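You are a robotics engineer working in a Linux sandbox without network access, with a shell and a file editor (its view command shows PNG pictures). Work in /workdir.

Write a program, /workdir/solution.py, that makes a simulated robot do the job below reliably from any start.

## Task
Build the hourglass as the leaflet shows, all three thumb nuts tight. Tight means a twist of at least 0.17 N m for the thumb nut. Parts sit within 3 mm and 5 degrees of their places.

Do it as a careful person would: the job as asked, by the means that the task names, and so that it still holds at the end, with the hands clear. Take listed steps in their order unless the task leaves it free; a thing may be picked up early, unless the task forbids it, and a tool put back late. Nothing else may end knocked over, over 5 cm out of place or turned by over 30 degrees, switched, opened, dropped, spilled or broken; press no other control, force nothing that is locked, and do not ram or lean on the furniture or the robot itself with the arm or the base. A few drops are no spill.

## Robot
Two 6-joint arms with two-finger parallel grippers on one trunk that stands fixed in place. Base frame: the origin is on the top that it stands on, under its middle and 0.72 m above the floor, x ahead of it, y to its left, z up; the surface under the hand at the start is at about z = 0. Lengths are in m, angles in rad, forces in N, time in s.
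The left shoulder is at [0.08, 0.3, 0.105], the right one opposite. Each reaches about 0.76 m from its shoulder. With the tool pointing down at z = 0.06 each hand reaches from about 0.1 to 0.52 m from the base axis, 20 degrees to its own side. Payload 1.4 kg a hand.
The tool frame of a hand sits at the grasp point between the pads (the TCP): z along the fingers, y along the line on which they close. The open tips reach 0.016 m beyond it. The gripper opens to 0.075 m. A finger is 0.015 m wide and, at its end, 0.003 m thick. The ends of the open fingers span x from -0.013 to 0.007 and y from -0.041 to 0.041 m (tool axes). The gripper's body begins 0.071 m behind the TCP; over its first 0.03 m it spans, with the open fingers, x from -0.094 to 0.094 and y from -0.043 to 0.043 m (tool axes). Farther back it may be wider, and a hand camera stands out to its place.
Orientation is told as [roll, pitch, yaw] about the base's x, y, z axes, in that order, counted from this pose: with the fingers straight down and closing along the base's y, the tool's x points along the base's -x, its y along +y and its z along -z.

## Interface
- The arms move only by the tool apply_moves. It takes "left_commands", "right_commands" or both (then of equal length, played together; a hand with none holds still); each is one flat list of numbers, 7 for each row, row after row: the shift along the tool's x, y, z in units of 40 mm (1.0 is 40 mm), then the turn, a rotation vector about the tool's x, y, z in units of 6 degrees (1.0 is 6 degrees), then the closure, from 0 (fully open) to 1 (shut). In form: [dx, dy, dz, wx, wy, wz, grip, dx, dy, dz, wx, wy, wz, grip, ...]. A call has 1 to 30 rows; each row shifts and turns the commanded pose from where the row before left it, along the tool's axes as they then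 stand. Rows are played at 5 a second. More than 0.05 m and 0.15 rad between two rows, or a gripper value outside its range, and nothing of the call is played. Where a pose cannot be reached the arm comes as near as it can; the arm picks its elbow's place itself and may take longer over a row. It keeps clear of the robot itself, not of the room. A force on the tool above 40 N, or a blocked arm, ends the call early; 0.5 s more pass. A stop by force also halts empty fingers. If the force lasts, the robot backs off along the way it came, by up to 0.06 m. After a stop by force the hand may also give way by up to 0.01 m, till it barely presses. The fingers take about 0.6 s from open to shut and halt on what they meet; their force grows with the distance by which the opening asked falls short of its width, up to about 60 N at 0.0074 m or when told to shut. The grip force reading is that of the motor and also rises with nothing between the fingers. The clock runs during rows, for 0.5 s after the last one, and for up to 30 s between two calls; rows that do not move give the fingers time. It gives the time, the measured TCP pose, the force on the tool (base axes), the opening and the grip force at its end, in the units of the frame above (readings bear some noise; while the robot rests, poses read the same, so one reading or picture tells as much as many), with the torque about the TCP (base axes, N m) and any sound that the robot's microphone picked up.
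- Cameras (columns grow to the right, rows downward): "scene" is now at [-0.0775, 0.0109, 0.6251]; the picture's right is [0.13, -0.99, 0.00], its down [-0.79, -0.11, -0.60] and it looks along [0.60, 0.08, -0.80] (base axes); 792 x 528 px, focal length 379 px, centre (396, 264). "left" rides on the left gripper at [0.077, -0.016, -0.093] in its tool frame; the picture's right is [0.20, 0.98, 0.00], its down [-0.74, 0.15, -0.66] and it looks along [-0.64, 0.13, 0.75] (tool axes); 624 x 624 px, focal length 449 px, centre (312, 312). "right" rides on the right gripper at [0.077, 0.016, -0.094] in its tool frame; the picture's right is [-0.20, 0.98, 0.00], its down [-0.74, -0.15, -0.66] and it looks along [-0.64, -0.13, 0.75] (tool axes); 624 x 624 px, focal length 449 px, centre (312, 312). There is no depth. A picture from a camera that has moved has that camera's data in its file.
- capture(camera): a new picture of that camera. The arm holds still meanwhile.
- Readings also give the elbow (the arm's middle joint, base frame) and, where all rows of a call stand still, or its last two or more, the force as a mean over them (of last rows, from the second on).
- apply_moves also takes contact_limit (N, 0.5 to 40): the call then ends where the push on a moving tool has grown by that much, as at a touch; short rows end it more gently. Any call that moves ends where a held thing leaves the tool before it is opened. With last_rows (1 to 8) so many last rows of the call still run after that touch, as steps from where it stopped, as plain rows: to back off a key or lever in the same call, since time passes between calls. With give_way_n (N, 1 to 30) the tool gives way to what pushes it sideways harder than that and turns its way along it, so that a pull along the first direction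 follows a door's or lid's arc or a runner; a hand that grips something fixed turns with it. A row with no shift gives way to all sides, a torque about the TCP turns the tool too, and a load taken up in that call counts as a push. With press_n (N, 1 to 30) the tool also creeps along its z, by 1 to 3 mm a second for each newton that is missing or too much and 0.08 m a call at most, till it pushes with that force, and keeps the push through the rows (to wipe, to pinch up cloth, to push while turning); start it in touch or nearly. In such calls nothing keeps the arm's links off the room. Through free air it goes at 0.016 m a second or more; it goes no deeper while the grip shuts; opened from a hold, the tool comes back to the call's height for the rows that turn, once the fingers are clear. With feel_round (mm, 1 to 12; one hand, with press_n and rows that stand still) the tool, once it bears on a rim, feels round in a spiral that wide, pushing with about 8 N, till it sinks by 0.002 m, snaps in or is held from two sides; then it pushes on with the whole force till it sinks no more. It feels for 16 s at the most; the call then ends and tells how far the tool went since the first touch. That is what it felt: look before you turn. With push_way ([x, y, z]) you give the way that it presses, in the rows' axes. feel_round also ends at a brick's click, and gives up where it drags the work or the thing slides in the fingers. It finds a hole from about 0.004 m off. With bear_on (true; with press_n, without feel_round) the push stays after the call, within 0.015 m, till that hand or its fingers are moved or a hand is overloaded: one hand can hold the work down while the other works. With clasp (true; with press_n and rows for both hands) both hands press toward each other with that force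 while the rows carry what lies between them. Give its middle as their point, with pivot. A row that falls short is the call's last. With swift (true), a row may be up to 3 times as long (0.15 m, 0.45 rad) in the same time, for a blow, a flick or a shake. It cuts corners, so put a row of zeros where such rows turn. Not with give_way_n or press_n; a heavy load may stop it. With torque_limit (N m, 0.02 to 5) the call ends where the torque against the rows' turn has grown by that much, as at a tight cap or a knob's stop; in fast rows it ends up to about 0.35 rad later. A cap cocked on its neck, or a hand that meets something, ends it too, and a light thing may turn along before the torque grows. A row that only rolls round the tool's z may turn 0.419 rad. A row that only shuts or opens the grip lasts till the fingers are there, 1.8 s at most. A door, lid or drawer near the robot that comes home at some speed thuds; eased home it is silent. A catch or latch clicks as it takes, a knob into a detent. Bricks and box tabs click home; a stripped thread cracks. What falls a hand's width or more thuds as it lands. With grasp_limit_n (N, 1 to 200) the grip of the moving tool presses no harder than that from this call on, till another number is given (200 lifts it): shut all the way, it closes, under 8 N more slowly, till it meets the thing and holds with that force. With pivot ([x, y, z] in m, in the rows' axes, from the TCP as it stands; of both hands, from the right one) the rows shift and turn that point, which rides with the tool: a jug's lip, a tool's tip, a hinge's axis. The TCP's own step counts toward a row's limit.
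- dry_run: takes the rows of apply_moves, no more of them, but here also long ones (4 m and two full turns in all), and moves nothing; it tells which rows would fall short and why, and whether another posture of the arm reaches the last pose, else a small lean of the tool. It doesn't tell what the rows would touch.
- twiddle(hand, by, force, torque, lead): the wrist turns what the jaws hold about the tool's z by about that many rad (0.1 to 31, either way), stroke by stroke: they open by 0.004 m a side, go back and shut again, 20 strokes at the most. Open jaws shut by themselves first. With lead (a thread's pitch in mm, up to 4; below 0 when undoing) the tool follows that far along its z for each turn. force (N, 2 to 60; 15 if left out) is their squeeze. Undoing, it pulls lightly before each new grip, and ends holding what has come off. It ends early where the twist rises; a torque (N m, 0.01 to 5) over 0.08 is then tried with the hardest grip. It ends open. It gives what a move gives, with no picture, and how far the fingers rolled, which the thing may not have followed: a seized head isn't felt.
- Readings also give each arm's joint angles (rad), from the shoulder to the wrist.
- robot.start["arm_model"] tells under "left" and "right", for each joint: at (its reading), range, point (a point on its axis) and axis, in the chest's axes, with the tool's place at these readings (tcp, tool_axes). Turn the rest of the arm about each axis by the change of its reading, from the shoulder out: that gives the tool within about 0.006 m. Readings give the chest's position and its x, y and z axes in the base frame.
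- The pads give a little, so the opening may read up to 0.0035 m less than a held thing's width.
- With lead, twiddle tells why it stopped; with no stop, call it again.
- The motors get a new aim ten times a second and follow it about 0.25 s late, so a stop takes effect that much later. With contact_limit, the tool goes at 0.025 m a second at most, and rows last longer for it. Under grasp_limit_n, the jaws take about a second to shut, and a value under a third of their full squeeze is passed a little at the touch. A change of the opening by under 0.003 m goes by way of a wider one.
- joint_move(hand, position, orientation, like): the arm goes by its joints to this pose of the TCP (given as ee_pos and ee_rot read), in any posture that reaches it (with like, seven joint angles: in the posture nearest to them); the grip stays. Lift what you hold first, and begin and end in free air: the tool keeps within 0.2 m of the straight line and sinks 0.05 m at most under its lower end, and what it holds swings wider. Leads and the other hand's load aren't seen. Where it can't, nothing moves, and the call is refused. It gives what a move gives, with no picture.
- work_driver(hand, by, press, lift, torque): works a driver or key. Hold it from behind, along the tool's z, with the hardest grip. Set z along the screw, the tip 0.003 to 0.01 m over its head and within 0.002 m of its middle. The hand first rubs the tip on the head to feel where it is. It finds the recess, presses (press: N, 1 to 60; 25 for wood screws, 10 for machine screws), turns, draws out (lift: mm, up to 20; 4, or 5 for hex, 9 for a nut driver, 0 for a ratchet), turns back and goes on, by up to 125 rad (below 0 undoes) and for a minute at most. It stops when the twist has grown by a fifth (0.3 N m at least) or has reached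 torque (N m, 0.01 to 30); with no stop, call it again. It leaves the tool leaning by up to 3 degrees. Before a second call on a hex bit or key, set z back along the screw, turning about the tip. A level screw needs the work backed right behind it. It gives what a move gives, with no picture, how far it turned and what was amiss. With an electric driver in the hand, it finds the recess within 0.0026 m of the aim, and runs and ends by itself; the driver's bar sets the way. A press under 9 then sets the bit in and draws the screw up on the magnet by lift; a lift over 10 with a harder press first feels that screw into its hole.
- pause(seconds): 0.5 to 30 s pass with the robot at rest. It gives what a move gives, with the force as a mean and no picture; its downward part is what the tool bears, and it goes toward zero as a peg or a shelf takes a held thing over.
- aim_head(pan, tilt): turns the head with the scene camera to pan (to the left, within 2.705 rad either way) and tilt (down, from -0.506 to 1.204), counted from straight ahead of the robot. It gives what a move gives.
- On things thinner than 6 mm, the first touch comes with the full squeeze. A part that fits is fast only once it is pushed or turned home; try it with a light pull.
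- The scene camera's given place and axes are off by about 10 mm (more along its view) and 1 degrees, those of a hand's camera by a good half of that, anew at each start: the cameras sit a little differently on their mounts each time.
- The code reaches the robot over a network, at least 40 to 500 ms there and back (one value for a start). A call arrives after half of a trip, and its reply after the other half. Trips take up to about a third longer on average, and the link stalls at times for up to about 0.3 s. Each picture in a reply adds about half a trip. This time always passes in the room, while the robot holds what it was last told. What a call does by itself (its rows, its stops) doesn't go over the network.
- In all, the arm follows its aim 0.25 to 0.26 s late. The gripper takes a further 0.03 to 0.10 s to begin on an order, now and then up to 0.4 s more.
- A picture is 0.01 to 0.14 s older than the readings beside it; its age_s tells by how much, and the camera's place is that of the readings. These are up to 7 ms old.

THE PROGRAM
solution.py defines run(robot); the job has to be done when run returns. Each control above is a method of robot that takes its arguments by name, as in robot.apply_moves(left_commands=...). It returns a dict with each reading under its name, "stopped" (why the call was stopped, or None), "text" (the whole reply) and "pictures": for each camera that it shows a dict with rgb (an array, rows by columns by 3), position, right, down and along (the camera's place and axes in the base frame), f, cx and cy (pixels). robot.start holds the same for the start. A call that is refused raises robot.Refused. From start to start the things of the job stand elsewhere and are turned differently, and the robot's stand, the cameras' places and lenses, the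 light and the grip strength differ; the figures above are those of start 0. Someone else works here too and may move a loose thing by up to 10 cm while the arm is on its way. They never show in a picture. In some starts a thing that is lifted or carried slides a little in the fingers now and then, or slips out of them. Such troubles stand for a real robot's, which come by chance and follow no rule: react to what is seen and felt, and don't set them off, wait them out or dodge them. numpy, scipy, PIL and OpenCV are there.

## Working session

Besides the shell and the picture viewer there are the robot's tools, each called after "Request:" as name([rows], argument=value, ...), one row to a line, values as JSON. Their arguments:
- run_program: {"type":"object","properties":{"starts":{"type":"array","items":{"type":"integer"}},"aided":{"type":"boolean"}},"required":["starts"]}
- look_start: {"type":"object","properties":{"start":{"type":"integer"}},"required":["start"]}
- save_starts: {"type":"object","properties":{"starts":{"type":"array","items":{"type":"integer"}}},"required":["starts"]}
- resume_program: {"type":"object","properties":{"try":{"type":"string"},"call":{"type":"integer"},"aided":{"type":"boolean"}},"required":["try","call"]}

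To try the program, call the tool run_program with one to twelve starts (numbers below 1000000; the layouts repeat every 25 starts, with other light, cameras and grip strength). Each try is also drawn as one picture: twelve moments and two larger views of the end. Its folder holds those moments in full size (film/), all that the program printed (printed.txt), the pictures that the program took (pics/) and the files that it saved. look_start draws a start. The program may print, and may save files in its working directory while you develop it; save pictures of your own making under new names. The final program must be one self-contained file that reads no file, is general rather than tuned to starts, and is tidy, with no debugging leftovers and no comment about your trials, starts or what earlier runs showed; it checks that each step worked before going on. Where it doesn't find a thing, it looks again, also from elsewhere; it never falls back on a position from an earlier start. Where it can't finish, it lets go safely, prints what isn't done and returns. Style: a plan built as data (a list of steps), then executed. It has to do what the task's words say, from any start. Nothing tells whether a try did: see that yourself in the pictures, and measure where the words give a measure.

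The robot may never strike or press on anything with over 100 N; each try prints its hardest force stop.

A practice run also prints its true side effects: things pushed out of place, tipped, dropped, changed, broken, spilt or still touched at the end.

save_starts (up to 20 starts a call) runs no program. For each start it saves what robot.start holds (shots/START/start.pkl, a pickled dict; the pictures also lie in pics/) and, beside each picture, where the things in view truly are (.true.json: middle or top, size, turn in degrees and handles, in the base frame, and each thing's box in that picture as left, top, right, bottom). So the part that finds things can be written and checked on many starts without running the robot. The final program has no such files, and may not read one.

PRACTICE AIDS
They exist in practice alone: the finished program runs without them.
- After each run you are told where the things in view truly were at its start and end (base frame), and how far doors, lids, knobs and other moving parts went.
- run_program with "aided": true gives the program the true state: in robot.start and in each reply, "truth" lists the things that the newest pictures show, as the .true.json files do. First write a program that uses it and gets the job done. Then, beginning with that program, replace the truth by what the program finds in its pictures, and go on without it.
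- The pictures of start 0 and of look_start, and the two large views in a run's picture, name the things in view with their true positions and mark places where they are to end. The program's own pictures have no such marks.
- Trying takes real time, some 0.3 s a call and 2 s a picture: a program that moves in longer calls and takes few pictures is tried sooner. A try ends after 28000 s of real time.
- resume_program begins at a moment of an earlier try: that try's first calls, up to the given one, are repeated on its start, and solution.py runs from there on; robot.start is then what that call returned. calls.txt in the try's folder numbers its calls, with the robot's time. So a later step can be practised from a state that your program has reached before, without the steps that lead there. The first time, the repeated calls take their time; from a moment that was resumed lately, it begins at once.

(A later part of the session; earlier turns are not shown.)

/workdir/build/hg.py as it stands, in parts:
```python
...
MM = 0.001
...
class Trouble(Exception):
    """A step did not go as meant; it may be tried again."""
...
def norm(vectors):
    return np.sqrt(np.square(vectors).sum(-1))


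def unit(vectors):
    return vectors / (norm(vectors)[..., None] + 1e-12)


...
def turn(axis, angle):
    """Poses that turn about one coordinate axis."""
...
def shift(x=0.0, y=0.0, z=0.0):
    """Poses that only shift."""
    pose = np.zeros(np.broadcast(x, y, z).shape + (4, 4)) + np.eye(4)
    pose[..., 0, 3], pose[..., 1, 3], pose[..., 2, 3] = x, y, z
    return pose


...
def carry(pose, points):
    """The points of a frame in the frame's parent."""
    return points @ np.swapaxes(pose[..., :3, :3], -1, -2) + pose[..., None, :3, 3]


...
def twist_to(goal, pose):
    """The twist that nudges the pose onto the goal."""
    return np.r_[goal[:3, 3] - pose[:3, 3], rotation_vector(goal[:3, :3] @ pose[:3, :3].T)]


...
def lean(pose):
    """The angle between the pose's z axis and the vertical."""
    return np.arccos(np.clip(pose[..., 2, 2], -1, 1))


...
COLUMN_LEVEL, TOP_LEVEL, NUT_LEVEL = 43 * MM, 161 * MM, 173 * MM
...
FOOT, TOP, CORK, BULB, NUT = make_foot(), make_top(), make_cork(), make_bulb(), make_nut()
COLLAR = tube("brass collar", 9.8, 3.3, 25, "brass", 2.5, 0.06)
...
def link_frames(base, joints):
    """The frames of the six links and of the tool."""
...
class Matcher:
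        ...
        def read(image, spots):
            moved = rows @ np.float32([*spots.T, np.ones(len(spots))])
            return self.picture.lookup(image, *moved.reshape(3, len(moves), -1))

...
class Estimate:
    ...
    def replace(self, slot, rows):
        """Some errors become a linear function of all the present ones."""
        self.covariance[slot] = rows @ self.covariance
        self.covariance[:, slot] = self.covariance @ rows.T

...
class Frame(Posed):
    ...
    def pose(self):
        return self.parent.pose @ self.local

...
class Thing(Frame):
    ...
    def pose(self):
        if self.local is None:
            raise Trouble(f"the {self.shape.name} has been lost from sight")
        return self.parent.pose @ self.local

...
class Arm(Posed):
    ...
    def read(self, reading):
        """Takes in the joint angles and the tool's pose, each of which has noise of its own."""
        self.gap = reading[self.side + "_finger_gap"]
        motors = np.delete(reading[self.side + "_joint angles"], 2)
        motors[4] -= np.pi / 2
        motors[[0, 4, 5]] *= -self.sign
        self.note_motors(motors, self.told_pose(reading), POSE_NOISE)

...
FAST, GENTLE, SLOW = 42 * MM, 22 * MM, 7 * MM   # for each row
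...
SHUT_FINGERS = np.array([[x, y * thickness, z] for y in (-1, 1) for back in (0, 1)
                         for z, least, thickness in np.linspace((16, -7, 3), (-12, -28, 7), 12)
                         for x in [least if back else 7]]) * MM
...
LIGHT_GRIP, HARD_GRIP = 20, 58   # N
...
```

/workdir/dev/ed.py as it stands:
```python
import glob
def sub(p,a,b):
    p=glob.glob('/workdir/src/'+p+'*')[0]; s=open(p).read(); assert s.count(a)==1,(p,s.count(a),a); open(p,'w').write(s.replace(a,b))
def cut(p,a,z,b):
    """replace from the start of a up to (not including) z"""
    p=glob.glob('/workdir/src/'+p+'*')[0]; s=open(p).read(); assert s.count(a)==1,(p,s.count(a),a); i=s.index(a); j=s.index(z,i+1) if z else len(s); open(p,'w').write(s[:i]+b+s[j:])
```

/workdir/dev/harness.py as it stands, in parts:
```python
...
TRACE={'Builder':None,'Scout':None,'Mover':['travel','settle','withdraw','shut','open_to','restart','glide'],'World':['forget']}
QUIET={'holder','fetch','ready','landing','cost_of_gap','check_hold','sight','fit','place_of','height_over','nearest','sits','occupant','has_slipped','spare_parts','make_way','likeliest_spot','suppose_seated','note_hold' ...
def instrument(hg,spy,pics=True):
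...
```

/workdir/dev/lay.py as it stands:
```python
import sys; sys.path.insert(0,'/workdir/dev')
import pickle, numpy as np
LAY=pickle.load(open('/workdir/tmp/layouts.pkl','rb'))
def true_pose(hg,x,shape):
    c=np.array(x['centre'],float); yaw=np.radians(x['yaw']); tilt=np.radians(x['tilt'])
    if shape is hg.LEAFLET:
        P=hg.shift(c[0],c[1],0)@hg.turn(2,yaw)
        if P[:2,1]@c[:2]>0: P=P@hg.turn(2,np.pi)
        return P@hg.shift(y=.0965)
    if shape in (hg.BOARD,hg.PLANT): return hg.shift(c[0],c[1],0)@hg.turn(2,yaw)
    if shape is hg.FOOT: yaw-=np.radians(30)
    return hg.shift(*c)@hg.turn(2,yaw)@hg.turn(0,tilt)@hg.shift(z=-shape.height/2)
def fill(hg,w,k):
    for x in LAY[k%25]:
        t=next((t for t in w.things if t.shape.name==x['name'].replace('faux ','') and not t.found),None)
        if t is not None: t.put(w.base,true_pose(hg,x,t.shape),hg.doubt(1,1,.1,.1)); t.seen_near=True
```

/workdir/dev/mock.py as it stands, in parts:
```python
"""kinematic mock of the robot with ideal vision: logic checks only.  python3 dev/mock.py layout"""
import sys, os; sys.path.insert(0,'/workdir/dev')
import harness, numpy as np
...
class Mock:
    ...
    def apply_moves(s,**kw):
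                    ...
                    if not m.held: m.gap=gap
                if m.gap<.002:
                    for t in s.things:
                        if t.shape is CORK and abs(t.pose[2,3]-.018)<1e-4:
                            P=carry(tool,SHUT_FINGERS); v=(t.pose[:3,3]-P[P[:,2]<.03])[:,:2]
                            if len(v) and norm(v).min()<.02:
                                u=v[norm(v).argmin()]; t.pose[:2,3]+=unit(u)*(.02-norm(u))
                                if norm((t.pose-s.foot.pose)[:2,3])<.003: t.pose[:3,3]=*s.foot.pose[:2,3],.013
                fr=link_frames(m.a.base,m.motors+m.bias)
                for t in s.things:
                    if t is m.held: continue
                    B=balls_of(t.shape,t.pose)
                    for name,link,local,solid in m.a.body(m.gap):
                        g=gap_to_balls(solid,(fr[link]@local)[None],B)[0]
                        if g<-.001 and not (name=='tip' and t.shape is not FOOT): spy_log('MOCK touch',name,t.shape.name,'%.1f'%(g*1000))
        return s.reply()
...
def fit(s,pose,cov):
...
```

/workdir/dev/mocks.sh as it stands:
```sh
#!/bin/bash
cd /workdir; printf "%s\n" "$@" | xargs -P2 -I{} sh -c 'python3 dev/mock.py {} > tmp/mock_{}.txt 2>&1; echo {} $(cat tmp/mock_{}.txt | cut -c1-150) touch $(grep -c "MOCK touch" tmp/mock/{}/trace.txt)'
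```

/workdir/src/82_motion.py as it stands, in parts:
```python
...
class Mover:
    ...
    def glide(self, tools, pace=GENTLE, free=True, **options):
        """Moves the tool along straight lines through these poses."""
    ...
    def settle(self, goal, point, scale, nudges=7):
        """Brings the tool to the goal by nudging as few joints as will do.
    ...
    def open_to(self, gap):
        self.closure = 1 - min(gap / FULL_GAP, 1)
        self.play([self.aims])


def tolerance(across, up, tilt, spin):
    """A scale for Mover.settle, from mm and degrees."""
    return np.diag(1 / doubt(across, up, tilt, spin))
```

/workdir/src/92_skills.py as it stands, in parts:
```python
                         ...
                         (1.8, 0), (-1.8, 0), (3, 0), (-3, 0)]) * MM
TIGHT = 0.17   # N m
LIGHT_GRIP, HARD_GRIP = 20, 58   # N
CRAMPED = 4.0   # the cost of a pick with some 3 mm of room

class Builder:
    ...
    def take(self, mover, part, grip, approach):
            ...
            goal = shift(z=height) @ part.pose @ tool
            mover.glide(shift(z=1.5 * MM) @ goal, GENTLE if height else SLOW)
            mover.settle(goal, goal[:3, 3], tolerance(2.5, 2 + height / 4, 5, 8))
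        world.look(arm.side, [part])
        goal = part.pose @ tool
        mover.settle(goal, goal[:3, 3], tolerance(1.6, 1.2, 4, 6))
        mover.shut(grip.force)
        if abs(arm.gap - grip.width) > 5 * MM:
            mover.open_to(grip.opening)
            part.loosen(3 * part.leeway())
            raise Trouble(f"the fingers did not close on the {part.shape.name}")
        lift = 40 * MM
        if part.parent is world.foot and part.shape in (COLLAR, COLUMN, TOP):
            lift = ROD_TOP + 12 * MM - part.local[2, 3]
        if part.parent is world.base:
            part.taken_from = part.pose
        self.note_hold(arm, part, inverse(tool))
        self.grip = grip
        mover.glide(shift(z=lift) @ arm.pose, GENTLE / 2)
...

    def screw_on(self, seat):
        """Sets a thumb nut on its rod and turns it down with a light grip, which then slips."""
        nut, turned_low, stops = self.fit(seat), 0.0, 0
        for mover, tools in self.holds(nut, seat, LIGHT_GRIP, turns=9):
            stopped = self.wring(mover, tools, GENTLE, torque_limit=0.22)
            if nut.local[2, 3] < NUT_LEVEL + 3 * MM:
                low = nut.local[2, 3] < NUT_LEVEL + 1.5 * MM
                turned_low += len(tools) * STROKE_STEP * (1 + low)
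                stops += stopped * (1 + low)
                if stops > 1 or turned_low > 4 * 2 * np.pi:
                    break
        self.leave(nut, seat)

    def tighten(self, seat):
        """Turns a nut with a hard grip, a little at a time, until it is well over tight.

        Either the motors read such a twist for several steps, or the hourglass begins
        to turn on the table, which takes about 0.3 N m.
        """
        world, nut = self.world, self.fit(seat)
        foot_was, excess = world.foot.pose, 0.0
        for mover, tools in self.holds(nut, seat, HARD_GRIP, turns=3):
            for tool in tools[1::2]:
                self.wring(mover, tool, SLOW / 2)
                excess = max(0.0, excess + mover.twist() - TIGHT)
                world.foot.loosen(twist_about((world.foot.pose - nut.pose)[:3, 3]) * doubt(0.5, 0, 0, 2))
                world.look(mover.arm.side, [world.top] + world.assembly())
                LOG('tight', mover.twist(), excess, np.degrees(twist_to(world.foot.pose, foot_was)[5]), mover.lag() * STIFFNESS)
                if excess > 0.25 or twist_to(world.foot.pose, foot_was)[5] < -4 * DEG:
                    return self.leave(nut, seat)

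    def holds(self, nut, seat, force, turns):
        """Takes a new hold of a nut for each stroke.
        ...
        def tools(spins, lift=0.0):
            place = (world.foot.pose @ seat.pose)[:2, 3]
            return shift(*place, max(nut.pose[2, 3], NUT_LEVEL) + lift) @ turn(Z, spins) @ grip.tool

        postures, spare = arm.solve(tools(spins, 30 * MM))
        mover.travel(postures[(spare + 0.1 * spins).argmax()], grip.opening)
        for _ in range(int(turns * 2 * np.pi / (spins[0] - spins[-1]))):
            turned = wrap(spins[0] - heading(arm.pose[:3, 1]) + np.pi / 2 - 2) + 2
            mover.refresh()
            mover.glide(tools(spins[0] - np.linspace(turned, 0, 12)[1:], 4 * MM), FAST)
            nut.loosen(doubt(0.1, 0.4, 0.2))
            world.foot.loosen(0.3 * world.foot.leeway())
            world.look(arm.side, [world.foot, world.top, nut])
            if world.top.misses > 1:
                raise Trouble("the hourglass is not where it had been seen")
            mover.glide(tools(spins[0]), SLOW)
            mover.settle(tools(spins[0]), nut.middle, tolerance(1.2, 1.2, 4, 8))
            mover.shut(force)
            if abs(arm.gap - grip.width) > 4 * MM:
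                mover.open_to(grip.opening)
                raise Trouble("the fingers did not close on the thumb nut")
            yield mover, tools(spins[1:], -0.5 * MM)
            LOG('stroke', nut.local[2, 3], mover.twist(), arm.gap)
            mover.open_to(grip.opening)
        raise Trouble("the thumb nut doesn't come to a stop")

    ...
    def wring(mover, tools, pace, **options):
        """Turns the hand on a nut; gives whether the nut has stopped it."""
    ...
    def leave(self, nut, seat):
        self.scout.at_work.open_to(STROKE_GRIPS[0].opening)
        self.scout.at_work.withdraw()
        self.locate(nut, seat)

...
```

```bash
cd /workdir; cat src/70_world.py src/90_scout.py
```

```text
# ------------------------------------------------------------------- world

INVENTORY = [FOOT, TOP, LEAFLET, BOARD, PLANT, BULB] + 3 * [COLUMN, COLLAR, NUT] + 2 * [CORK]
SCENERY = (LEAFLET, BOARD, PLANT)
SCENERY_MARGIN = 8 * MM
WALL_BEHIND_LEAFLET = 0.21


def model_doubt(shape):
    """How far the best fit of a shape's model may lie from the truth."""
    return doubt(4, 4, 1.5, 1.5) if shape in SCENERY else doubt(0.15, 0.3, 0.15, 0.1)


def spread_of(shape):
    """How far from the foot a thing of this shape is looked for."""
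    return 0.6 if shape.radius < 0.05 else 0.9


@dataclass
class Rest:
    """A way in which a shape can rest on the table, and how exactly it does."""
    pose: np.ndarray
    sigmas: np.ndarray


def upright_rests(shape):
    if shape in (BULB, COLUMN):
        return [Rest(shift(z=BOARD_HEIGHT * (shape is COLUMN)), doubt(0, 5, 0.2))]
    period, count = {FOOT: (120, 20), TOP: (120, 15), LEAFLET: (180, 40),
                     BOARD: (180, 18)}.get(shape, (0, 1))
    return [Rest(turn(Z, i * period * DEG / count), doubt(0, 0.1, 0.05, period / count))
            for i in range(count)]


def fallen_rests(shape):
    """Lying on its side; the bulb may also lean, and a nut may lie on its dome."""
    if shape not in (BULB, COLUMN, COLLAR, NUT):
        return []
    pivot = 0.03 if shape is BULB else shape.height / 2
    yaws = np.arange(0, 360 if shape in (BULB, NUT) else 180, 12 if shape.height > 0.1 else 20)
    tilts = {BULB: [(90, 2), (50, 12)]}.get(shape, [(90, 2)])
    rests = [Rest(shift(z=shape.radius) @ turn(Z, yaw * DEG) @ turn(Y, tilt * DEG) @ shift(z=-pivot),
                  doubt(0, 2 + spread / 4, spread, 8))
             for yaw in yaws for tilt, spread in tilts]
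    if shape is NUT:
        rests.append(Rest(shift(z=shape.height) @ POINT_DOWN, doubt(0, 1, 10)))
    return rests


class World:
    """The robot, the things about it, and what its cameras tell of them."""

    scenery_margin = SCENERY_MARGIN

    def __init__(self, robot):
        self.robot = robot
        self.estimate = Estimate()
        self.base, self.head = Anchor(self.estimate), Anchor(self.estimate)
        self.arms = {side: Arm(self.estimate, side, robot.start) for side in ("left", "right")}
        self.cameras = {side: arm.camera for side, arm in self.arms.items()}
        self.cameras["scene"] = Frame(self.head, np.eye(4), doubt(7, 14, 0.7, 0.7))
        self.things = [Thing(self.base, shape) for shape in INVENTORY]
        self.foot, self.top, self.leaflet, self.board, self.plant, self.bulb = self.things[:6]
        self.bench = []     # where parts were found
        self.table_tones = {}
        self.pictures = 0
        self.eye = self.picture = None

    def all_of(self, shape):
        return [thing for thing in self.things if thing.shape is shape]

    def found(self):
        return [thing for thing in self.things if thing.found]

    def loose(self, shape):
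        return [thing for thing in self.all_of(shape) if thing.found and not thing.fitted]

    def assembly(self):
        return [self.foot] + [thing for thing in self.things if thing.fitted and thing.found]

    def sees(self, thing):
        return thing.seen_at == self.pictures

    def sees_assembly(self):
        return any(self.sees(thing) for thing in self.assembly())

    def padding(self, thing):
        """Room to leave about a thing for what is not known of it."""
        return self.scenery_margin if thing.shape in SCENERY else 0.0 if thing.seen_near else 4 * MM

    @contextlib.contextmanager
    def keeping_from_scenery(self, margin):
        self.scenery_margin = margin
        try:
            yield
        finally:
            self.scenery_margin = SCENERY_MARGIN

    def wall(self):
        """The plane of the wall behind the leaflet, as a normal and an offset."""
        if not self.leaflet.found:
            return np.array([0, 0, 0, 1.0])
        front = self.leaflet.pose
        return np.r_[front[:3, 1], WALL_BEHIND_LEAFLET - front[:3, 1] @ front[:3, 3]]

    def look(self, eye, things=None):
        """Takes a picture and refines these things, or all that it shows."""
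        self.take_in(eye, self.robot.capture(camera=eye)["pictures"][eye], things)

    def take_in(self, eye, shot, things=None):
        self.eye, self.picture = eye, Picture(shot)
        self.pictures += 1
        if eye == "scene":
            self.head.pose = shot_pose(shot)
        else:
            self.arms[eye].read_shot(shot)
            self.find_fingertips(self.arms[eye])
        self.learn_table_tone()
        unsure = [thing for thing in things or self.found() if not self.observe(thing, True)]
        if self.bulb.fitted and self.foot in unsure and not any(
                self.sees(thing) and thing.shape in (COLLAR, COLUMN) for thing in self.assembly()):
            self.follow_assembly()
        for thing in unsure:
            self.observe(thing)

    def find_fingertips(self, arm):
        """Learns from the open fingers in the picture how the camera sits on the hand."""
        if arm.knows_tips or arm.gap < FULL_GAP - MM:
            return
        sighting = Matcher(self.picture, OPEN_FINGERS).fit(arm.tips.pose_in(self.camera),
                                                           arm.tips.covariance_in(self.camera))
        if sighting.support > 0.75:
            arm.tips.measure(self.camera, *sighting.softened(doubt(0.1, 0.2, 1.5, 1.5)))
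            arm.knows_tips = True

    @property
    def camera(self):
        return self.cameras[self.eye]

    def learn_table_tone(self):
        spots = np.array(list(itertools.product(np.arange(0.1, 0.55, 0.02),
                                                np.arange(-0.55, 0.55, 0.02), [0])))
        spots = carry(inverse(self.camera.pose), spots)
        spots = spots[self.matcher(None).visible(spots)]
        tones = self.table_tones.setdefault(self.eye, [])
        if len(spots) > 60:
            x, y = self.picture.project(spots).astype(int).T
            tone = self.picture.tone[y, x]
            tone = tone[(tone[:, 2] > 4.2) & (tone[:, 0] > -0.3)]
            if len(tone) > 30:
                tones.append(np.median(tone[tone[:, 0] <= np.median(tone[:, 0]) + 0.02], axis=0))
        self.picture.table_tone = np.median(tones or [[-0.1, -0.03, 4.8]], axis=0)

    def matcher(self, shape, but=None):
        """A matcher for the last picture that knows what stands in the way."""
        screens = [(solid, thing.pose, 0.3 * MM) for thing in self.found() if thing is not but
                   for solid in thing.shape.solids]
        for side, arm in self.arms.items():
            own = side == self.eye
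            margin = 0.5 * MM if own else 2.5 * MM if arm.held else 10 * MM
            screens += [(solid, arm.frames[link] @ local, margin)
                        for name, link, local, solid in arm.body(arm.gap)
                        if not own or name in ("tip", "finger", "palm")]
        camera = self.camera.pose
        intos = [inverse(pose) @ camera for _, pose, _ in screens]
        return Matcher(self.picture, shape,
                       [(solid, into, (solid.centre - into[:3, 3]) @ into[:3, :3], margin)
                        for (solid, _, margin), into in zip(screens, intos)])

    def observe(self, thing, only_if_sure=False):
        """Fits the thing to the last picture; gives whether it was there, or None if hidden."""
        ends = carry(thing.pose_in(self.camera), np.outer([0, 0.5, 1], [0, 0, thing.shape.height]))
        if not self.picture.shows(ends, -100).any():
            return None
        if self.eye != "scene" and not thing.seen_near and only_if_sure:
            thing.loosen(thing.leeway())
        pose, rows = thing.looks(self.camera)
        covariance = (rows @ self.estimate.covariance @ rows.T
                      + np.diag(model_doubt(thing.shape) ** 2))
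        stir = twist_axes(thing.parent.pose_in(self.camera)) @ thing.leeway()
        matcher = self.matcher(thing.shape, thing)
        stirred = self.foot if thing.fitted and not self.sees_assembly() else thing
        in_hand = thing.parent is self.camera.parent
        for scale in (1,) if stirred.fitted else (1, 5):
            sighting = matcher.fit(pose, covariance + scale ** 2 * stir @ stir.T)
            surprise = sighting.surprise(pose, covariance) if sighting.points else np.inf
            convincing = sighting.convincing(thing.shape, strictly=scale > 1 and not in_hand)
            if only_if_sure and not (convincing and sighting.support > SURE and surprise < 25):
                return None
            expected = (in_hand or thing.shape is FOOT) and surprise < 25
            if convincing or expected and sighting.plausible():
                if surprise > 40:
                    stirred.loosen(3 * scale * stirred.leeway())
                self.accept(thing, sighting)
                return True
            if sighting.shown < 0.6 and not in_hand:
                return None
        thing.misses += 1
        return False

    def follow_assembly(self):
        """Finds the foot by the outline of all that is on it, in case it has been shifted."""
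        foot, camera, was = self.foot, self.camera, self.foot.local

        def fit(sigmas):
            outlines = [self.matcher(thing.shape, thing).outline(thing.pose_in(camera))[:3]
                        for thing in self.assembly()]
            pose, stir = foot.pose_in(camera), twist_axes(inverse(camera.pose)) * sigmas
            return Matcher(self.picture, Silhouette(outlines, pose)).fit(
                pose, foot.covariance_in(camera) + stir @ stir.T)

        unmoved = fit(doubt(1, 0, 0, 1))
        if unmoved.points < 50 or unmoved.support > 0.65:
            return
        for sigmas in (doubt(8, 0, 0, 8), doubt(15, 0, 0, 15), doubt(45, 0, 0, 25))[:2 + foot.misses]:
            foot.local = camera.pose @ fit(sigmas).pose
            moved, foot.local = fit(doubt(3, 0, 0, 5)), was
            if moved.points >= 50 and moved.support > max(unmoved.support + 0.15, 0.62):
                foot.loosen(2 * sigmas)
                return foot.measure(camera, *moved.softened(doubt(1, 1, 1, 1)))

    def forget(self, thing):
        stood = thing.found and thing.parent is self.base and thing.sightings > 2
        thing.missed_at = thing.pose if stood else None
        thing.put(self.base, None, np.zeros(6))
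        thing.misses, thing.fitted = 0, False
        for other in self.things:
            if other.parent is thing and not other.fitted:
                self.forget(other)

    def accept(self, thing, sighting):
        thing.measure_looks(self.camera, *sighting.softened(model_doubt(thing.shape)))
        thing.misses, thing.seen_at = 0, self.pictures
        thing.sightings += 1
        if self.eye != "scene" and not thing.seen_near and thing.shape not in SCENERY:
            self.bench.append(thing.middle)
        thing.seen_near |= self.eye != "scene"

    def in_reach(self, spots, spread=0.6):
        """Which places, within the spread of the foot, could hold a part.

        What lies beyond the plant belongs to the next workplace.
        """
        near = np.min([norm(spots[:, :2] - arm.base[:2]) for arm in self.arms.values()], 0)
        inside = (near < 0.85) & (spots[:, 0] > -0.12)
        if self.foot.found:
            inside &= norm(spots[:, :2] - self.foot.middle[:2]) < spread
        if self.leaflet.found:
            front = self.leaflet.pose
            inside &= (spots[:, :2] - front[:2, 3]) @ front[:2, 1] > -WALL_BEHIND_LEAFLET - 0.03
        if self.plant.found and self.foot.found:
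            parts = [thing.middle for thing in self.found() if thing.shape not in SCENERY]
            away = unit((self.plant.middle - np.mean(parts, 0))[:2])
            inside &= (spots[:, :2] - self.plant.middle[:2]) @ away < 0.07
        return inside

    def is_taken(self, shape, pose):
        """Whether something else is known to be where this would be."""
        middle = (pose @ shift(z=min(shape.height / 2, 0.03)))[:3, 3]
        robot = [(arm.base, 0.075) for arm in self.arms.values()] + [(np.zeros(3), 0.06)]
        if any(norm(middle[:2] - centre[:2]) < radius for centre, radius in robot):
            return True
        for thing in self.found():
            local = carry(inverse(thing.pose), middle[None])[0]
            if thing.shape is BOARD:
                if shape in (CORK, TOP, FOOT) and (abs(local[:2]) < [0.09, 0.07]).all():
                    return True
            elif shape not in SCENERY:
                balls = thing.shape.balls
                room = 0.5 * min(shape.radius, 0.06)
                if ((norm(balls[:, :3] - local) < balls[:, 3] + room).any()
                        or thing.shape is TOP and norm(local[:2]) < TOP.radius):
                    return True
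        return False

    def discover(self, shape, fallen=False, around=None):
        """Searches the last picture for things of this shape that are not found yet."""
        wanted = [thing for thing in self.all_of(shape) if thing.local is None]
        rests = fallen_rests(shape) if fallen else upright_rests(shape)
        if not wanted or not rests:
            return
        camera = self.camera.pose
        table = inverse(camera)
        size = 3 * TILE if shape is LEAFLET else TILE
        tiles = np.array(list(itertools.product(np.arange(-0.08, 0.9, size),
                                                np.arange(-0.96, 1.0, size), [0])))
        useful = self.in_reach(tiles, spread_of(shape)) & self.picture.shows(carry(table, tiles), -40)
        if around is not None:
            useful &= norm(tiles[:, :2] - around[:2]) < 0.16
        sightings = []
        for pose, rest in self.candidates(shape, rests, table, tiles[useful, :2], size):
            sigmas = twist_axes(table) * (rest.sigmas + doubt(5, 3, 0.7))
            sighting = self.matcher(shape).fit(pose, sigmas @ sigmas.T)
            if sighting.convincing(shape, strictly=True):
                sightings.append((self.merit(shape, sighting), sighting, rest))
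        for merit, sighting, rest in sorted(sightings, key=lambda entry: -entry[0]):
            pose = self.camera.pose @ sighting.pose
            level = rest.pose.copy()
            if fallen:
                level = turn(Z, heading(pose[:3, 2]) - heading(rest.pose[:3, 2])) @ rest.pose
            elif rest.sigmas[5]:
                level = turn(Z, heading(pose[:3, 0]))
            level[:2, 3] = pose[:2, 3]
            if (wanted and merit > 0 and not self.is_taken(shape, pose)
                    and self.is_borne(shape, pose, 5 * MM)
                    and self.in_reach(pose[None, :3, 3], np.inf)[0]):
                thing = wanted.pop(0)
                thing.put(self.base, level, rest.sigmas * [1, 1, 1, 1, 1, 3] + doubt(50))
                thing.seen_near, thing.sightings = False, 0
                self.accept(thing, sighting)
                if self.is_false(thing):
                    self.forget(thing)
                    wanted.append(thing)
                elif shape in (COLLAR, COLUMN) and fallen and self.points_inward(thing):
                    thing.turn_over()

    def points_inward(self, thing):
        """Whether its upper end lies toward the nearer arm."""
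        ways = [thing.middle - arm.base for arm in self.arms.values()]
        return min(ways, key=norm) @ thing.pose[:3, 2] < 0

    def is_false(self, thing):
        """Whether it has turned out to be a thing found before, or to rest on nothing."""
        for other in self.all_of(thing.shape):
            if other is not thing and other.found and other.sightings >= thing.sightings:
                apart = (other.middle - thing.middle) @ thing.pose[:3, :3]
                if norm(apart[:2]) < 11 * MM and abs(apart[2]) < 11 * MM + thing.shape.height / 3:
                    return True
        return not self.is_borne(thing.shape, thing.pose, 0.0)

    def is_borne(self, shape, pose, slack):
        """Whether a part so posed stands on the table or the board, or leans on the leaflet."""
        if shape is COLUMN and lean(pose) < 20 * DEG:
            return -5 * MM - slack < pose[2, 3] < BOARD_HEIGHT + 6 * MM + slack
        if shape is BULB and 20 * DEG < lean(pose) < 72 * DEG and self.leaflet.found:
            upper = balls_of(shape, inverse(self.leaflet.pose) @ pose)[4:]
            gap = (LEAFLET.solids[0].distance(upper[:, :3]) - upper[:, 3]).min()
            return abs(gap - 3 * MM) < 15 * MM + slack
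        return True

    def candidates(self, shape, rests, table, tiles, size):
        """A few promising (pose, rest) for the shape, well apart from each other."""
        matcher = Matcher(self.picture, shape)
        if shape in (FOOT, TOP):
            discs = Matcher(self.picture, DISC).scan(table, upright_rests(DISC), tiles, size, 2)
            tiles = [(inverse(table) @ pose)[:2, 3] for _, pose, _ in discs[:6]]
            scored = matcher.scan(table, rests, tiles, 0.012, 2)
        else:
            level = 8 if shape is LEAFLET else 4 if len(rests) > 1 else 2
            scored = matcher.scan(table, rests, tiles, size, level)
        screened, chosen = self.matcher(shape), []
        for score, pose, rest in scored[:150]:
            ends = carry(pose, np.outer([0.2, 0.8], [0, 0, shape.height]))
            if (score > 0.2 and len(chosen) < 10
                    and all(norm(ends - other).max() > 0.012 for _, _, other in chosen)
                    and screened.visible(ends).any()
                    and self.is_borne(shape, inverse(table) @ pose, 15 * MM)
                    and not self.is_taken(shape, inverse(table) @ pose)):
                chosen.append((pose, rest, ends))
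        return [(pose, rest) for pose, rest, _ in chosen]

    @staticmethod
    def merit(shape, sighting):
        """Above 0 for a sighting that is good enough to believe with no other evidence."""
        return sighting.support + 0.5 * sighting.tint - (0.6 if shape is BULB else 0.7)
# ---------------------------------------------------------------- scouting

CLEAR_RAYS = unit(np.array([[0, -0.28, 1], [0, -0.52, 1], [-0.4, -0.45, 1], [0.4, -0.45, 1]]))
SEARCH_ORDER = (FOOT, TOP, LEAFLET, PLANT, COLUMN, BOARD, BULB, CORK, COLLAR, NUT)
PARKED = np.array([0.0, -0.15, 1.3, 1.45, 0.0, 0.0])
TABLE_SPOTS = np.array(list(itertools.product(np.arange(-0.05, 0.85, 0.05),
                                              np.arange(-0.9, 0.9, 0.05), [0.01])))


class Scout:
    """Brings the cameras to where they can see what is needed."""

    def __init__(self, world, movers):
        self.world, self.movers = world, movers
        self.parked, self.calibrated, self.at_work = set(), set(), None
        self.hopes = np.ones(len(TABLE_SPOTS))   # that something there has been overlooked

    def lift_hands(self):
        self.world.take_in("scene", self.world.robot.start["pictures"]["scene"])
        self.comb(SEARCH_ORDER[:4])
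        for mover in self.movers.values():
            mover.rise()

    def survey(self):
        """Finds the parts, first with the head's camera and then from nearer by."""
        world = self.world
        self.sweep_head(SEARCH_ORDER[:7], (0.7, -0.7))
        for mover in self.movers.values():
            self.park(mover)
        self.sweep_head(SEARCH_ORDER, (-0.55, 0.1, 0.7))
        if not world.foot.found:
            self.search(FOOT)
        mover = self.nearest(world.foot.middle)
        with contextlib.suppress(Trouble):
            self.ready(next(other for other in self.movers.values() if other is not mover))
        self.ready(mover)
        for thing in world.found():
            if thing.found and not thing.seen_near and thing.shape not in SCENERY:
                if norm(thing.middle - mover.arm.base) < 0.75:
                    self.view(mover, thing.middle, 0.3, thing)
                    self.comb(SEARCH_ORDER)
        for thing in world.things:
            if not thing.found and thing.shape not in SCENERY:
                with contextlib.suppress(Trouble):
                    self.search(thing.shape)

    def nearest(self, point):
        """The arm for looking at a point; one that is at work is preferred."""
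        return min(self.movers.values(), key=lambda mover: norm(point - mover.arm.base)
                   + 0.1 * (mover in self.parked) - 0.15 * (mover in self.calibrated))

    def make_way(self, mover):
        for other in self.movers.values():
            if other is not mover:
                self.park(other)
        self.parked.discard(mover)
        self.at_work = mover

    def ready(self, mover):
        """Clears the other arm away, and learns this one's errors if they are not known."""
        self.make_way(mover)
        eyes = []
        for views in range(8 * (mover not in self.calibrated)):
            self.view(mover, self.world.foot.middle, 0.3, self.world.foot, eyes)
            self.comb(SEARCH_ORDER)
            if views >= 2 and mover.arm.knows_tips and self.world.sees(self.world.foot):
                self.calibrated.add(mover)
                break
            if not self.world.foot.found:
                break
        if mover not in self.calibrated:
            raise Trouble("the hand's camera doesn't make out the foot")

    def park(self, mover):
        """Folds an arm up and turns it aside."""
        if mover in self.parked:
            return
        postures = np.tile(PARKED, (14, 1))
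        postures[:, 0] = mover.arm.sign * np.arange(14) * 0.11
        clear = mover.room().clearance(postures)
        mover.travel(postures[(clear + 10 * MM * abs(postures[:, 0])).argmax()])
        self.parked.add(mover)

    def glance(self, point):
        """Looks at a point with the head's camera."""
        way = point - self.world.head.pose[:3, 3]
        self.world.robot.aim_head(pan=float(heading(way)),
                                  tilt=float(min(np.arctan2(-way[2], norm(way[:2])), 1.2)))
        self.world.look("scene")

    def sweep_head(self, shapes, pans):
        for pan in pans:
            self.world.robot.aim_head(pan=pan, tilt=0.9)
            self.world.look("scene")
            self.comb(shapes)

    def comb(self, shapes, fallen=(), around=None):
        """Forgets what is not where it was, and searches the last picture for these shapes."""
        world = self.world
        for thing in world.found():
            built_on = thing is world.foot and world.bulb.fitted
            if thing.parent is world.base and not built_on:
                if thing.misses > min(thing.sightings - 1, 1) or world.is_false(thing):
                    world.forget(thing)
        for shape in shapes:
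            columns = [thing.middle for thing in world.loose(COLUMN)]
            if shape is not BOARD:
                world.discover(shape, around=around)
            elif columns:
                world.discover(shape, around=np.median(columns, 0))
            if shape in fallen or shape is BULB and world.pictures > 3:
                world.discover(shape, True, around)
        spots = carry(inverse(world.camera.pose), TABLE_SPOTS)
        seen = world.matcher(None).visible(spots)
        self.hopes[seen] *= np.clip(1.3 * norm(spots[seen]) - 0.25, 0.15, 0.9)

    def view(self, mover, point, distance, thing=None, eyes=None):
        """Looks at a point with a hand's camera, from elsewhere than the eyes listed."""
        eyes = [] if eyes is None else eyes

        def dislike(rays):
            return 8 * (rays[:, 2] + 0.75) ** 2 + sum(
                9 * np.exp(-norm(rays - unit(point - eye)) / 0.4) for eye in eyes)

        gap = None if mover.arm.knows_tips else FULL_GAP
        posture = self.vantage(mover, point, distance, dislike, [thing], gap)
        if posture is not None:
            self.make_way(mover)
            with contextlib.suppress(Barred):
                mover.travel(posture, gap)
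        self.world.look(mover.arm.side)
        eyes.append(mover.arm.camera.pose[:3, 3])

    def watch(self, mover, point):
        """Brings the other hand's camera to see from the side what this hand does at a point."""
        view = unit((point - mover.arm.camera.pose[:3, 3]) * [1, 1, 0])

        def dislike(rays):
            return 30 * (rays @ view) ** 2 + 20 * (rays[:, 2] + 0.35) ** 2

        for other in self.calibrated - {mover}:
            posture = self.vantage(other, point, 0.22, dislike, [self.world.foot, mover.arm.held])
            if posture is not None:
                self.parked.discard(other)
                with contextlib.suppress(Trouble):
                    other.travel(posture)

    def eyes(self):
        """The cameras of the hands that are not parked, that of the hand at work first."""
        movers = [mover for mover in self.movers.values() if mover not in self.parked]
        return [mover.arm.side for mover in sorted(movers, key=lambda mover: mover is not self.at_work)]

    def vantage(self, mover, point, distance, dislike, things, gap=None):
        """A posture from which the hand's camera sees the things at a point, if there is one."""
        arm = mover.arm
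        axes, spots, sizes = np.indices((len(HAND_AXES), len(CLEAR_RAYS), 4)).reshape(3, -1)
        cameras, scales = (HAND_AXES @ arm.camera.local)[axes], 1.3 ** sizes
        rays = dot(cameras[:, :3, :3], CLEAR_RAYS[spots, None])
        cameras[:, :3, 3] = point - rays * distance * scales[:, None]
        tools = cameras @ inverse(arm.camera.local)
        postures, spare = arm.solve(tools)
        costs = (6 * scales + 2 * norm((postures - arm.joints) * LEVERS) + 2 * (spots > 0)
                 + dislike(rays) + 100 * np.maximum(0.2 - tools[:, 2, 3], 0) ** 1.5
                 + 10 * np.maximum(abs(postures[:, 0]) - 1.2, 0)
                 + np.where((spare > 0.08) & (tools[:, 2, 3] > 0.12), 0, np.inf))
        best = costs.argsort()[:300]
        best = best[np.isfinite(costs[best])]
        clear = mover.room(gap).clearance(postures[best]) if len(best) else np.zeros(1)
        if clear.max() <= 8 * MM:
            return None
        wanted = 20 * MM if mover in self.calibrated else 45 * MM
        costs = costs[best] + 1000 * np.maximum(wanted - clear, 0) + 100 * (clear <= 8 * MM)
        screens = [(solid, other.pose) for other in self.world.found() if other not in things
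                   for solid in other.shape.solids]
        screens += [(solid, other.frames[link] @ local) for other in self.world.arms.values()
                    if other.held for _, link, local, solid in other.body(other.gap)]
        for solid, pose in screens:
            local = carry(inverse(pose), np.vstack([point, cameras[best, :3, 3]]))
            costs += 4 * solid.crosses(local[0], local[1:], 8 * MM)
        return postures[best[costs.argmin()]]

    def search(self, shape, around=None):
        """Looks where it is most likely to be, until one more thing of this shape is found."""
        world = self.world
        missing = sum(not thing.found for thing in world.all_of(shape))
        self.hopes = np.maximum(self.hopes / self.hopes[world.in_reach(TABLE_SPOTS)].max(), 0.02)
        if around is not None:
            self.hopes += 10 * np.exp(-(norm(TABLE_SPOTS[:, :2] - around[:2]) / 0.12) ** 2)
        eyes = []
        for eye in 3 * ["hand"] * world.foot.found + 3 * ["head"] + 9 * ["hand"]:
            spot = self.likeliest_spot(shape)
            if eye == "head":
                for mover in self.movers.values():
                    self.park(mover)
                self.glance(spot)
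            else:
                self.view(self.nearest(spot), spot, 0.33, eyes=eyes)
            self.hopes[norm(TABLE_SPOTS - spot) < 0.1] *= 0.5
            self.comb(SEARCH_ORDER, fallen=[shape])
            if sum(not thing.found for thing in world.all_of(shape)) < missing:
                return
        raise Trouble(f"a {shape.name} is nowhere to be seen")

    def likeliest_spot(self, shape):
        world = self.world
        middle = np.mean(world.bench, 0) if world.bench else np.array([0.35, 0, 0])
        odds = (self.hopes * world.in_reach(TABLE_SPOTS, spread_of(shape))
                * np.exp(-(norm(TABLE_SPOTS - middle) / 0.3) ** 2))
        nearness = np.exp(-(norm(TABLE_SPOTS - TABLE_SPOTS[:, None]) / 0.1) ** 2)
        return TABLE_SPOTS[(nearness @ odds).argmax()]
```

```bash
cd /workdir; cat dev/t.sh; grep -n "=== step 1[2-5]" runs/026_start72/trace.txt; W=170 dev/t.sh 026_start72 860 900 | head -70
```

```text
#!/bin/bash
# t.sh run from to [grep]
awk -v a=$2 -v b=$3 '$1>=a && $1<=b' /workdir/runs/$1/trace.txt | grep -E "${4:-.}" | sed -E 's/ cpu [0-9.]+//; s/-> None//; s/arr\(6, 6\)//; s/  +/ /g; s/^ ?([0-9]+) [0-9.]+ /\1 /' | cut -c1-${W:-150}
625: 707 1109.6 === step 12 screw a thumb nut onto rod 1
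853: 937 1525.6 === step 13 screw a thumb nut onto rod 2
1224:1316 2168.3 === step 14 screw a thumb nut onto rod 3
861 glide P[ 227.5 -472.2 197. ] 0.007 calls 2
861 settle P[ 227.5 -472.2 197. ] [ 0.231 -0.471 0.186] -> True calls 0
862 shut 20 calls 1 gap 23.8
864 glide arr(22, 4, 4) 0.022 calls 2
864 stroke 0.1768 0.07 0.0238
865 open_to 0.04 calls 1
867 glide arr(11, 4, 4) 0.042 calls 2
868 look right top(9,2,1) nut(8,2,1 t3/0)
869 glide P[ 227.3 -472.2 196.7] 0.007 calls 1
869 settle P[ 227.3 -472.2 196.7] [ 0.23 -0.471 0.185] -> True calls 0
870 shut 20 calls 1 gap 24.0
872 glide arr(22, 4, 4) 0.022 calls 2
872 stroke 0.1764 0.07 0.024
873 open_to 0.04 calls 1
874 restart calls 1
876 glide arr(11, 4, 4) 0.042 calls 2
877 look right top(8,2,1) nut(8,1,2 t3/0)
878 glide P[ 227.1 -472.3 196.3] 0.007 calls 1
879 settle P[ 227.1 -472.3 196.3] [ 0.23 -0.472 0.185] -> True calls 1
880 shut 20 calls 1 gap 23.6
882 glide arr(22, 4, 4) 0.022 calls 2
882 stroke 0.1761 0.04 0.0235
883 open_to 0.04 calls 1
885 glide arr(11, 4, 4) 0.042 calls 2
886 look right top(8,2,1) nut(8,2,2 t3/0)
887 glide P[ 227.1 -472.2 196. ] 0.007 calls 1
887 settle P[ 227.1 -472.2 196. ] [ 0.23 -0.471 0.185] -> True calls 0
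888 shut 20 calls 1 gap 23.9
890 glide arr(22, 4, 4) 0.022 calls 2
890 stroke 0.1758 0.08 0.0239
891 open_to 0.04 calls 1
893 glide arr(11, 4, 4) 0.042 calls 2
894 look right top(8,2,1) nut(8,1,1 t3/0)
895 glide P[ 227.1 -472.2 195.8] 0.007 calls 1
895 settle P[ 227.1 -472.2 195.8] [ 0.23 -0.472 0.184] -> True calls 0
896 shut 20 calls 1 gap 23.9
898 glide arr(22, 4, 4) 0.022 calls 2
898 stroke 0.1756 0.05 0.0241
899 open_to 0.04 calls 1
```

```bash
cd /workdir; cat > tmp/e1.py <<'EOF'
import sys; sys.path.insert(0,'/workdir/dev')
from ed import *
cut('92','    def screw_on(self, seat):','    def tighten(self, seat):','''    def screw_on(self, seat):
        """Sets a thumb nut on its rod and turns it down with a light grip, which then slips.

        The turns are counted, and the count is held to the height at which the nut is seen.
        """
        nut = self.fit(seat)
        left = min(self.turns_left(nut) + 1.5, NUT_TURNS)
        for mover, tools in self.holds(nut, seat, LIGHT_GRIP, turns=9):
            before = mover.arm.pose
            stopped = self.wring(mover, tools, FAST, torque_limit=0.22)
            turned = abs(twist_to(mover.arm.pose, before)[5]) / (2 * np.pi)
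            left = max(left - turned, self.turns_left(nut) - 2)
            if left < 0 or stopped and self.turns_left(nut) < 2.5:
                break
        self.leave(nut, seat)
        if self.turns_left(nut) > 3.5:
            raise Trouble("the thumb nut doesn't go down its rod")

    @staticmethod
    def turns_left(nut):
        return (nut.local[2, 3] - NUT_LEVEL) / PITCH

''')
sub('92','''                    return self.leave(nut, seat)
''','''                    return self.leave(nut, seat)
        raise Trouble("the thumb nut doesn't come to a stop")
''')
sub('92','''            mover.open_to(grip.opening)
        raise Trouble("the thumb nut doesn't come to a stop")
''','''            mover.open_to(grip.opening)
''')
sub('92','''return shift(*place, max(nut.pose[2, 3], NUT_LEVEL) + lift) @ turn(Z, spins) @ grip.tool''',
'''level = max(nut.pose[2, 3] - 2 * MM, NUT_LEVEL)
            return shift(*place, level + lift) @ turn(Z, spins) @ grip.tool''')
sub('92','''            mover.glide(tools(spins[0] - np.linspace(turned, 0, 12)[1:], 4 * MM), FAST)
''','''            mover.glide([*tools(spins[0] - np.linspace(turned, 0, 12)[1:-1], 4 * MM),
                         tools(spins[0], MM)], FAST)
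''')
sub('92','''            mover.glide(tools(spins[0]), SLOW)
            mover.settle(tools(spins[0]), nut.middle, tolerance(1.2, 1.2, 4, 8))
''','''            mover.settle(tools(spins[0]), nut.middle, tolerance(1.7, 2, 4, 8))
''')
sub('92','''TIGHT = 0.17   # N m
''','''TIGHT = 0.17   # N m
PITCH, NUT_TURNS = 1 * MM, 6.3
''')
EOF
python3 tmp/e1.py
python3 - <<'EOF'
p='/workdir/dev/mock.py'; s=open(p).read()
a="""                fr=link_frames(m.a.base,m.motors+m.bias)"""
b="""                        if t.shape in (COLLAR,NUT,CORK) and abs(t.pose[2,3])<.002 and lean(t.pose)<.1:
                            P=carry(tool,SHUT_FINGERS); v=(t.pose[:3,3]-P[P[:,2]<t.shape.height])[:,:2]
                            if len(v) and norm(v).min()<t.shape.radius:
                                u=v[norm(v).argmin()]; t.pose[:2,3]+=unit(u)*(t.shape.radius-norm(u))
"""
s=s.replace(a,b+a); open(p,'w').write(s)
p='/workdir/dev/harness.py'; s=open(p).read()
s=s.replace("'upper_ring'}","'upper_ring','turns_left','best_pick'}"); open(p,'w').write(s)
EOF
time dev/mocks.sh 0 6 7 11
```

```text
6 Stopped: a cork ring is nowhere to be seen. Not done: put the other cork ring on the bulb; put a collar on rod 1; put a collar on rod 2; put a collar step 4 calls 399 t 667 cpu 38 retries 3 touch 0
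0 Stopped: a walnut column is nowhere to be seen. Not done: put a column on rod 3; put the marble top on; screw a thumb nut onto rod 1; screw a thumb nu step 10 calls 668 t 1093 cpu 59 retries 3 touch 0
7 Stopped: no brass collar can be taken as it lies. Not done: put a collar on rod 3; put a column on rod 1; put a column on rod 2; put a column on rod 3 step 7 calls 341 t 499 cpu 90 retries 3 touch 0
11 The hourglass is built. step 17 calls 1195 t 2065 cpu 87 retries 0 touch 0
real	2m27.465s
user	4m33.323s
sys	0m1.403s
```

```bash
cd /workdir; for k in 0 6 7; do echo == $k; grep -E "PRINT|=== step|MOCK|shove|push " tmp/mock/$k/trace.txt | sed -E 's/ +/ /g' | cut -c1-120 | tail -22; done
```

```text
== 0
 127 220.2 push ring [0.357 0.193 0.013] 0.021 0.018
 150 258.9 push ring [0.357 0.193 0.013] 0.021 0.018
 169 293.2 push ring [0.357 0.193 0.013] 0.01687 0.018
 196 341.2 === step 3 stand the bulb in the ring
 230 390.6 === step 4 put the other cork ring on the bulb
 263 435.4 === step 5 put a collar on rod 1
 292 477.9 MOCK fall brass collar 57 mm
 301 494.5 === step 6 put a collar on rod 2
 331 534.7 MOCK fall brass collar 90 mm
 338 545.8 === step 7 put a collar on rod 3
 367 586.5 MOCK fall brass collar 57 mm
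 371 591.1 === step 8 put a column on rod 1
 410 648.6 === step 9 put a column on rod 2
 446 699.7 MOCK fall walnut column 37 mm
 450 704.7 === step 10 put a column on rod 3
 509 809.7 PRINT a walnut column is nowhere to be seen; trying again
 510 811.2 === step 10 put a column on rod 3
 562 909.7 PRINT a walnut column is nowhere to be seen; trying again
 563 911.2 === step 10 put a column on rod 3
 612 994.5 PRINT a walnut column is nowhere to be seen; trying again
 613 996.0 === step 10 put a column on rod 3
 666 1087.7 PRINT Stopped: a walnut column is nowhere to be seen. Not done: put a column on rod 3; put the marble top on
== 6
 0 0.0 === step 0 lift the hands clear
 4 7.0 === step 1 find the parts
 101 173.7 === step 2 lay a cork ring in the foot's recess
 128 210.8 push ring [0.351 0.192 0.013] 0.021 0.018
 139 226.2 push ring [0.351 0.192 0.013] 0.021 0.018
 145 235.4 push ring [0.351 0.192 0.013] 0.0171 0.018
 151 244.4 === step 3 stand the bulb in the ring
 201 320.6 === step 4 put the other cork ring on the bulb
 253 410.1 PRINT a cork ring is nowhere to be seen; trying again
 255 412.0 === step 4 put the other cork ring on the bulb
 299 490.5 PRINT a cork ring is nowhere to be seen; trying again
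 300 492.0 === step 4 put the other cork ring on the bulb
 349 580.3 PRINT a cork ring is nowhere to be seen; trying again
 351 582.0 === step 4 put the other cork ring on the bulb
 397 662.2 PRINT Stopped: a cork ring is nowhere to be seen. Not done: put the other cork ring on the bulb; put a collar
== 7
 81 127.9 push ring [ 0.299 -0.064 0.013] 0.021 0.018
 86 134.0 push ring [ 0.299 -0.064 0.013] 0.01715 0.018
 91 139.9 === step 3 stand the bulb in the ring
 91 139.9 shove bulb
 117 177.2 MOCK lay 0.1645 90.16
 194 290.3 === step 4 put the other cork ring on the bulb
 232 346.4 === step 5 put a collar on rod 1
 258 380.6 MOCK fall brass collar 57 mm
 262 385.4 === step 6 put a collar on rod 2
 290 421.0 MOCK fall brass collar 101 mm
 297 432.7 === step 7 put a collar on rod 3
 297 432.7 shove collar
 307 452.3 PRINT no brass collar can be taken as it lies; trying again
 309 454.0 === step 7 put a collar on rod 3
 309 454.0 shove collar
 317 464.7 PRINT no brass collar can be taken as it lies; trying again
 319 466.8 === step 7 put a collar on rod 3
 319 466.8 shove collar
 327 478.3 PRINT no brass collar can be taken as it lies; trying again
 329 480.0 === step 7 put a collar on rod 3
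 329 480.0 shove collar
 337 490.7 PRINT Stopped: no brass collar can be taken as it lies. Not done: put a collar on rod 3; put a column on rod 
```

```bash
cd /workdir; for k in 0 6; do grep -E "discover|forget" tmp/mock/$k/trace.txt | sed -E 's/ +/ /g' | cut -c1-170 | head -24; python3 - <<EOF
import sys; sys.path.insert(0,'/workdir/dev')
from lay import LAY
print([(x['name'].split()[-1],[round(c*1000) for c in x['centre']]) for x in LAY[$k]])
EOF
done
```

```text
 0 0.0 discover foot cpu 0.0 [349. 189. 92.](-8,-4,0)
 0 0.0 discover top cpu 0.0 [281. -43. 6.](-5,-4,-0)
 0 0.0 discover leaflet cpu 0.0 [480. 25. 132.]
 6 8.4 discover column cpu 0.0 [555. 377. 68.](-2,2,1) [506. 349. 66.](1,3,-1)
 6 8.4 discover board cpu 0.0 [575. 343. 4.]
 6 8.4 discover bulb cpu 0.0 [593. 216. 75.](0,3,-1)
 14 18.4 discover ring cpu 0.0 [157. 251. 6.](-1,1,0) [549. 166. 6.](-0,3,0)
 14 18.4 discover collar cpu 0.0 [130. 70. 13.](-1,1,-0) [256. 122. 13.](-0,2,-0) [249. 57. 12.](0,2,-1)
 14 18.4 discover nut cpu 0.0 [182. 128. 9.](-1,1,0) [502. 102. 9.](-0,3,0) [386. 27. 9.](-0,2,0)
 16 19.8 discover plant cpu 0.0 [701. 530. 105.]
[('foot', [357, 193, 92]), ('bulb', [593, 213, 76]), ('ring', [158, 250, 6]), ('ring', [549, 163, 6]), ('top', [286, -39, 6]), ('collar', [131, 69, 13]), ('collar', [256, 120, 13]), ('column', [557, 375, 67]), ('collar', [249, 55, 13]), ('column', [505, 346, 67]), ('nut', [183, 127, 9]), ('nut', [502, 99, 9]), ('nut', [386, 25, 9]), ('board', [577, 341, 12]), ('leaflet', [553, -40, 133]), ('plant', [704, 527, 105])]
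 0 0.0 discover foot cpu 0.0 [347. 193. 92.](-4,1,0)
 0 0.0 discover top cpu 0.0 [ 194. -112. 6.](-2,-1,0)
 0 0.0 discover leaflet cpu 0.0 [479. 28. 132.]
 6 8.4 discover column cpu 0.0 [533. 342. 70.](-4,3,3) [494. 301. 68.](-1,4,1) [451. 259. 68.](-1,4,1)
 6 8.4 discover board cpu 0.0 [522. 273. 4.]
 6 8.4 discover bulb cpu 0.0 [599. 411. 78.](-3,3,2)
 14 18.4 discover ring cpu 0.0 [449. 369. 6.](-1,1,0)
 14 18.4 discover collar cpu 0.0 [212. 251. 13.](-0,0,-0) [422. 47. 12.](0,1,-1) [120. 151. 13.](-0,0,-0)
 14 18.4 discover nut cpu 0.0 [282. 337. 9.](-1,0,-0) [278. 8. 9.](-0,1,0) [131. 251. 9.](-1,0,0)
 16 19.8 discover plant cpu 0.0 [667. 493. 105.]
[('foot', [351, 192, 92]), ('bulb', [602, 408, 76]), ('ring', [450, 368, 6]), ('top', [196, -111, 6]), ('collar', [212, 251, 13]), ('column', [537, 339, 67]), ('collar', [422, 46, 13]), ('column', [495, 297, 67]), ('collar', [120, 151, 13]), ('column', [452, 255, 67]), ('nut', [283, 337, 9]), ('nut', [278, 7, 9]), ('nut', [132, 251, 9]), ('board', [523, 269, 12]), ('leaflet', [551, -41, 133]), ('plant', [669, 492, 105])]
```

```bash
cd /workdir; cat dev/lay.py; ls runs | sed 's/_start/ /' | awk '{print $2%25}' | sort -n | uniq -c | tr '\n' ' '
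```

```text
import sys; sys.path.insert(0,'/workdir/dev')
import pickle, numpy as np
LAY=pickle.load(open('/workdir/tmp/layouts.pkl','rb'))
def true_pose(hg,x,shape):
    c=np.array(x['centre'],float); yaw=np.radians(x['yaw']); tilt=np.radians(x['tilt'])
    if shape is hg.LEAFLET:
        P=hg.shift(c[0],c[1],0)@hg.turn(2,yaw)
        if P[:2,1]@c[:2]>0: P=P@hg.turn(2,np.pi)
        return P@hg.shift(y=.0965)
    if shape in (hg.BOARD,hg.PLANT): return hg.shift(c[0],c[1],0)@hg.turn(2,yaw)
    if shape is hg.FOOT: yaw-=np.radians(30)
    return hg.shift(*c)@hg.turn(2,yaw)@hg.turn(0,tilt)@hg.shift(z=-shape.height/2)
def fill(hg,w,k):
    for x in LAY[k%25]:
        t=next((t for t in w.things if t.shape.name==x['name'].replace('faux ','') and not t.found),None)
        if t is not None: t.put(w.base,true_pose(hg,x,t.shape),hg.doubt(1,1,.1,.1)); t.seen_near=True
      3 0      16 1       5 2       7 3       6 4       5 5       2 6       3 7       1 8      13 9       5 10       6 11       3 12       4 13       3 14       3 15       2 16       4 17       1 18       4 19       4 20       1 21       3 22       2 23       2 24 
```

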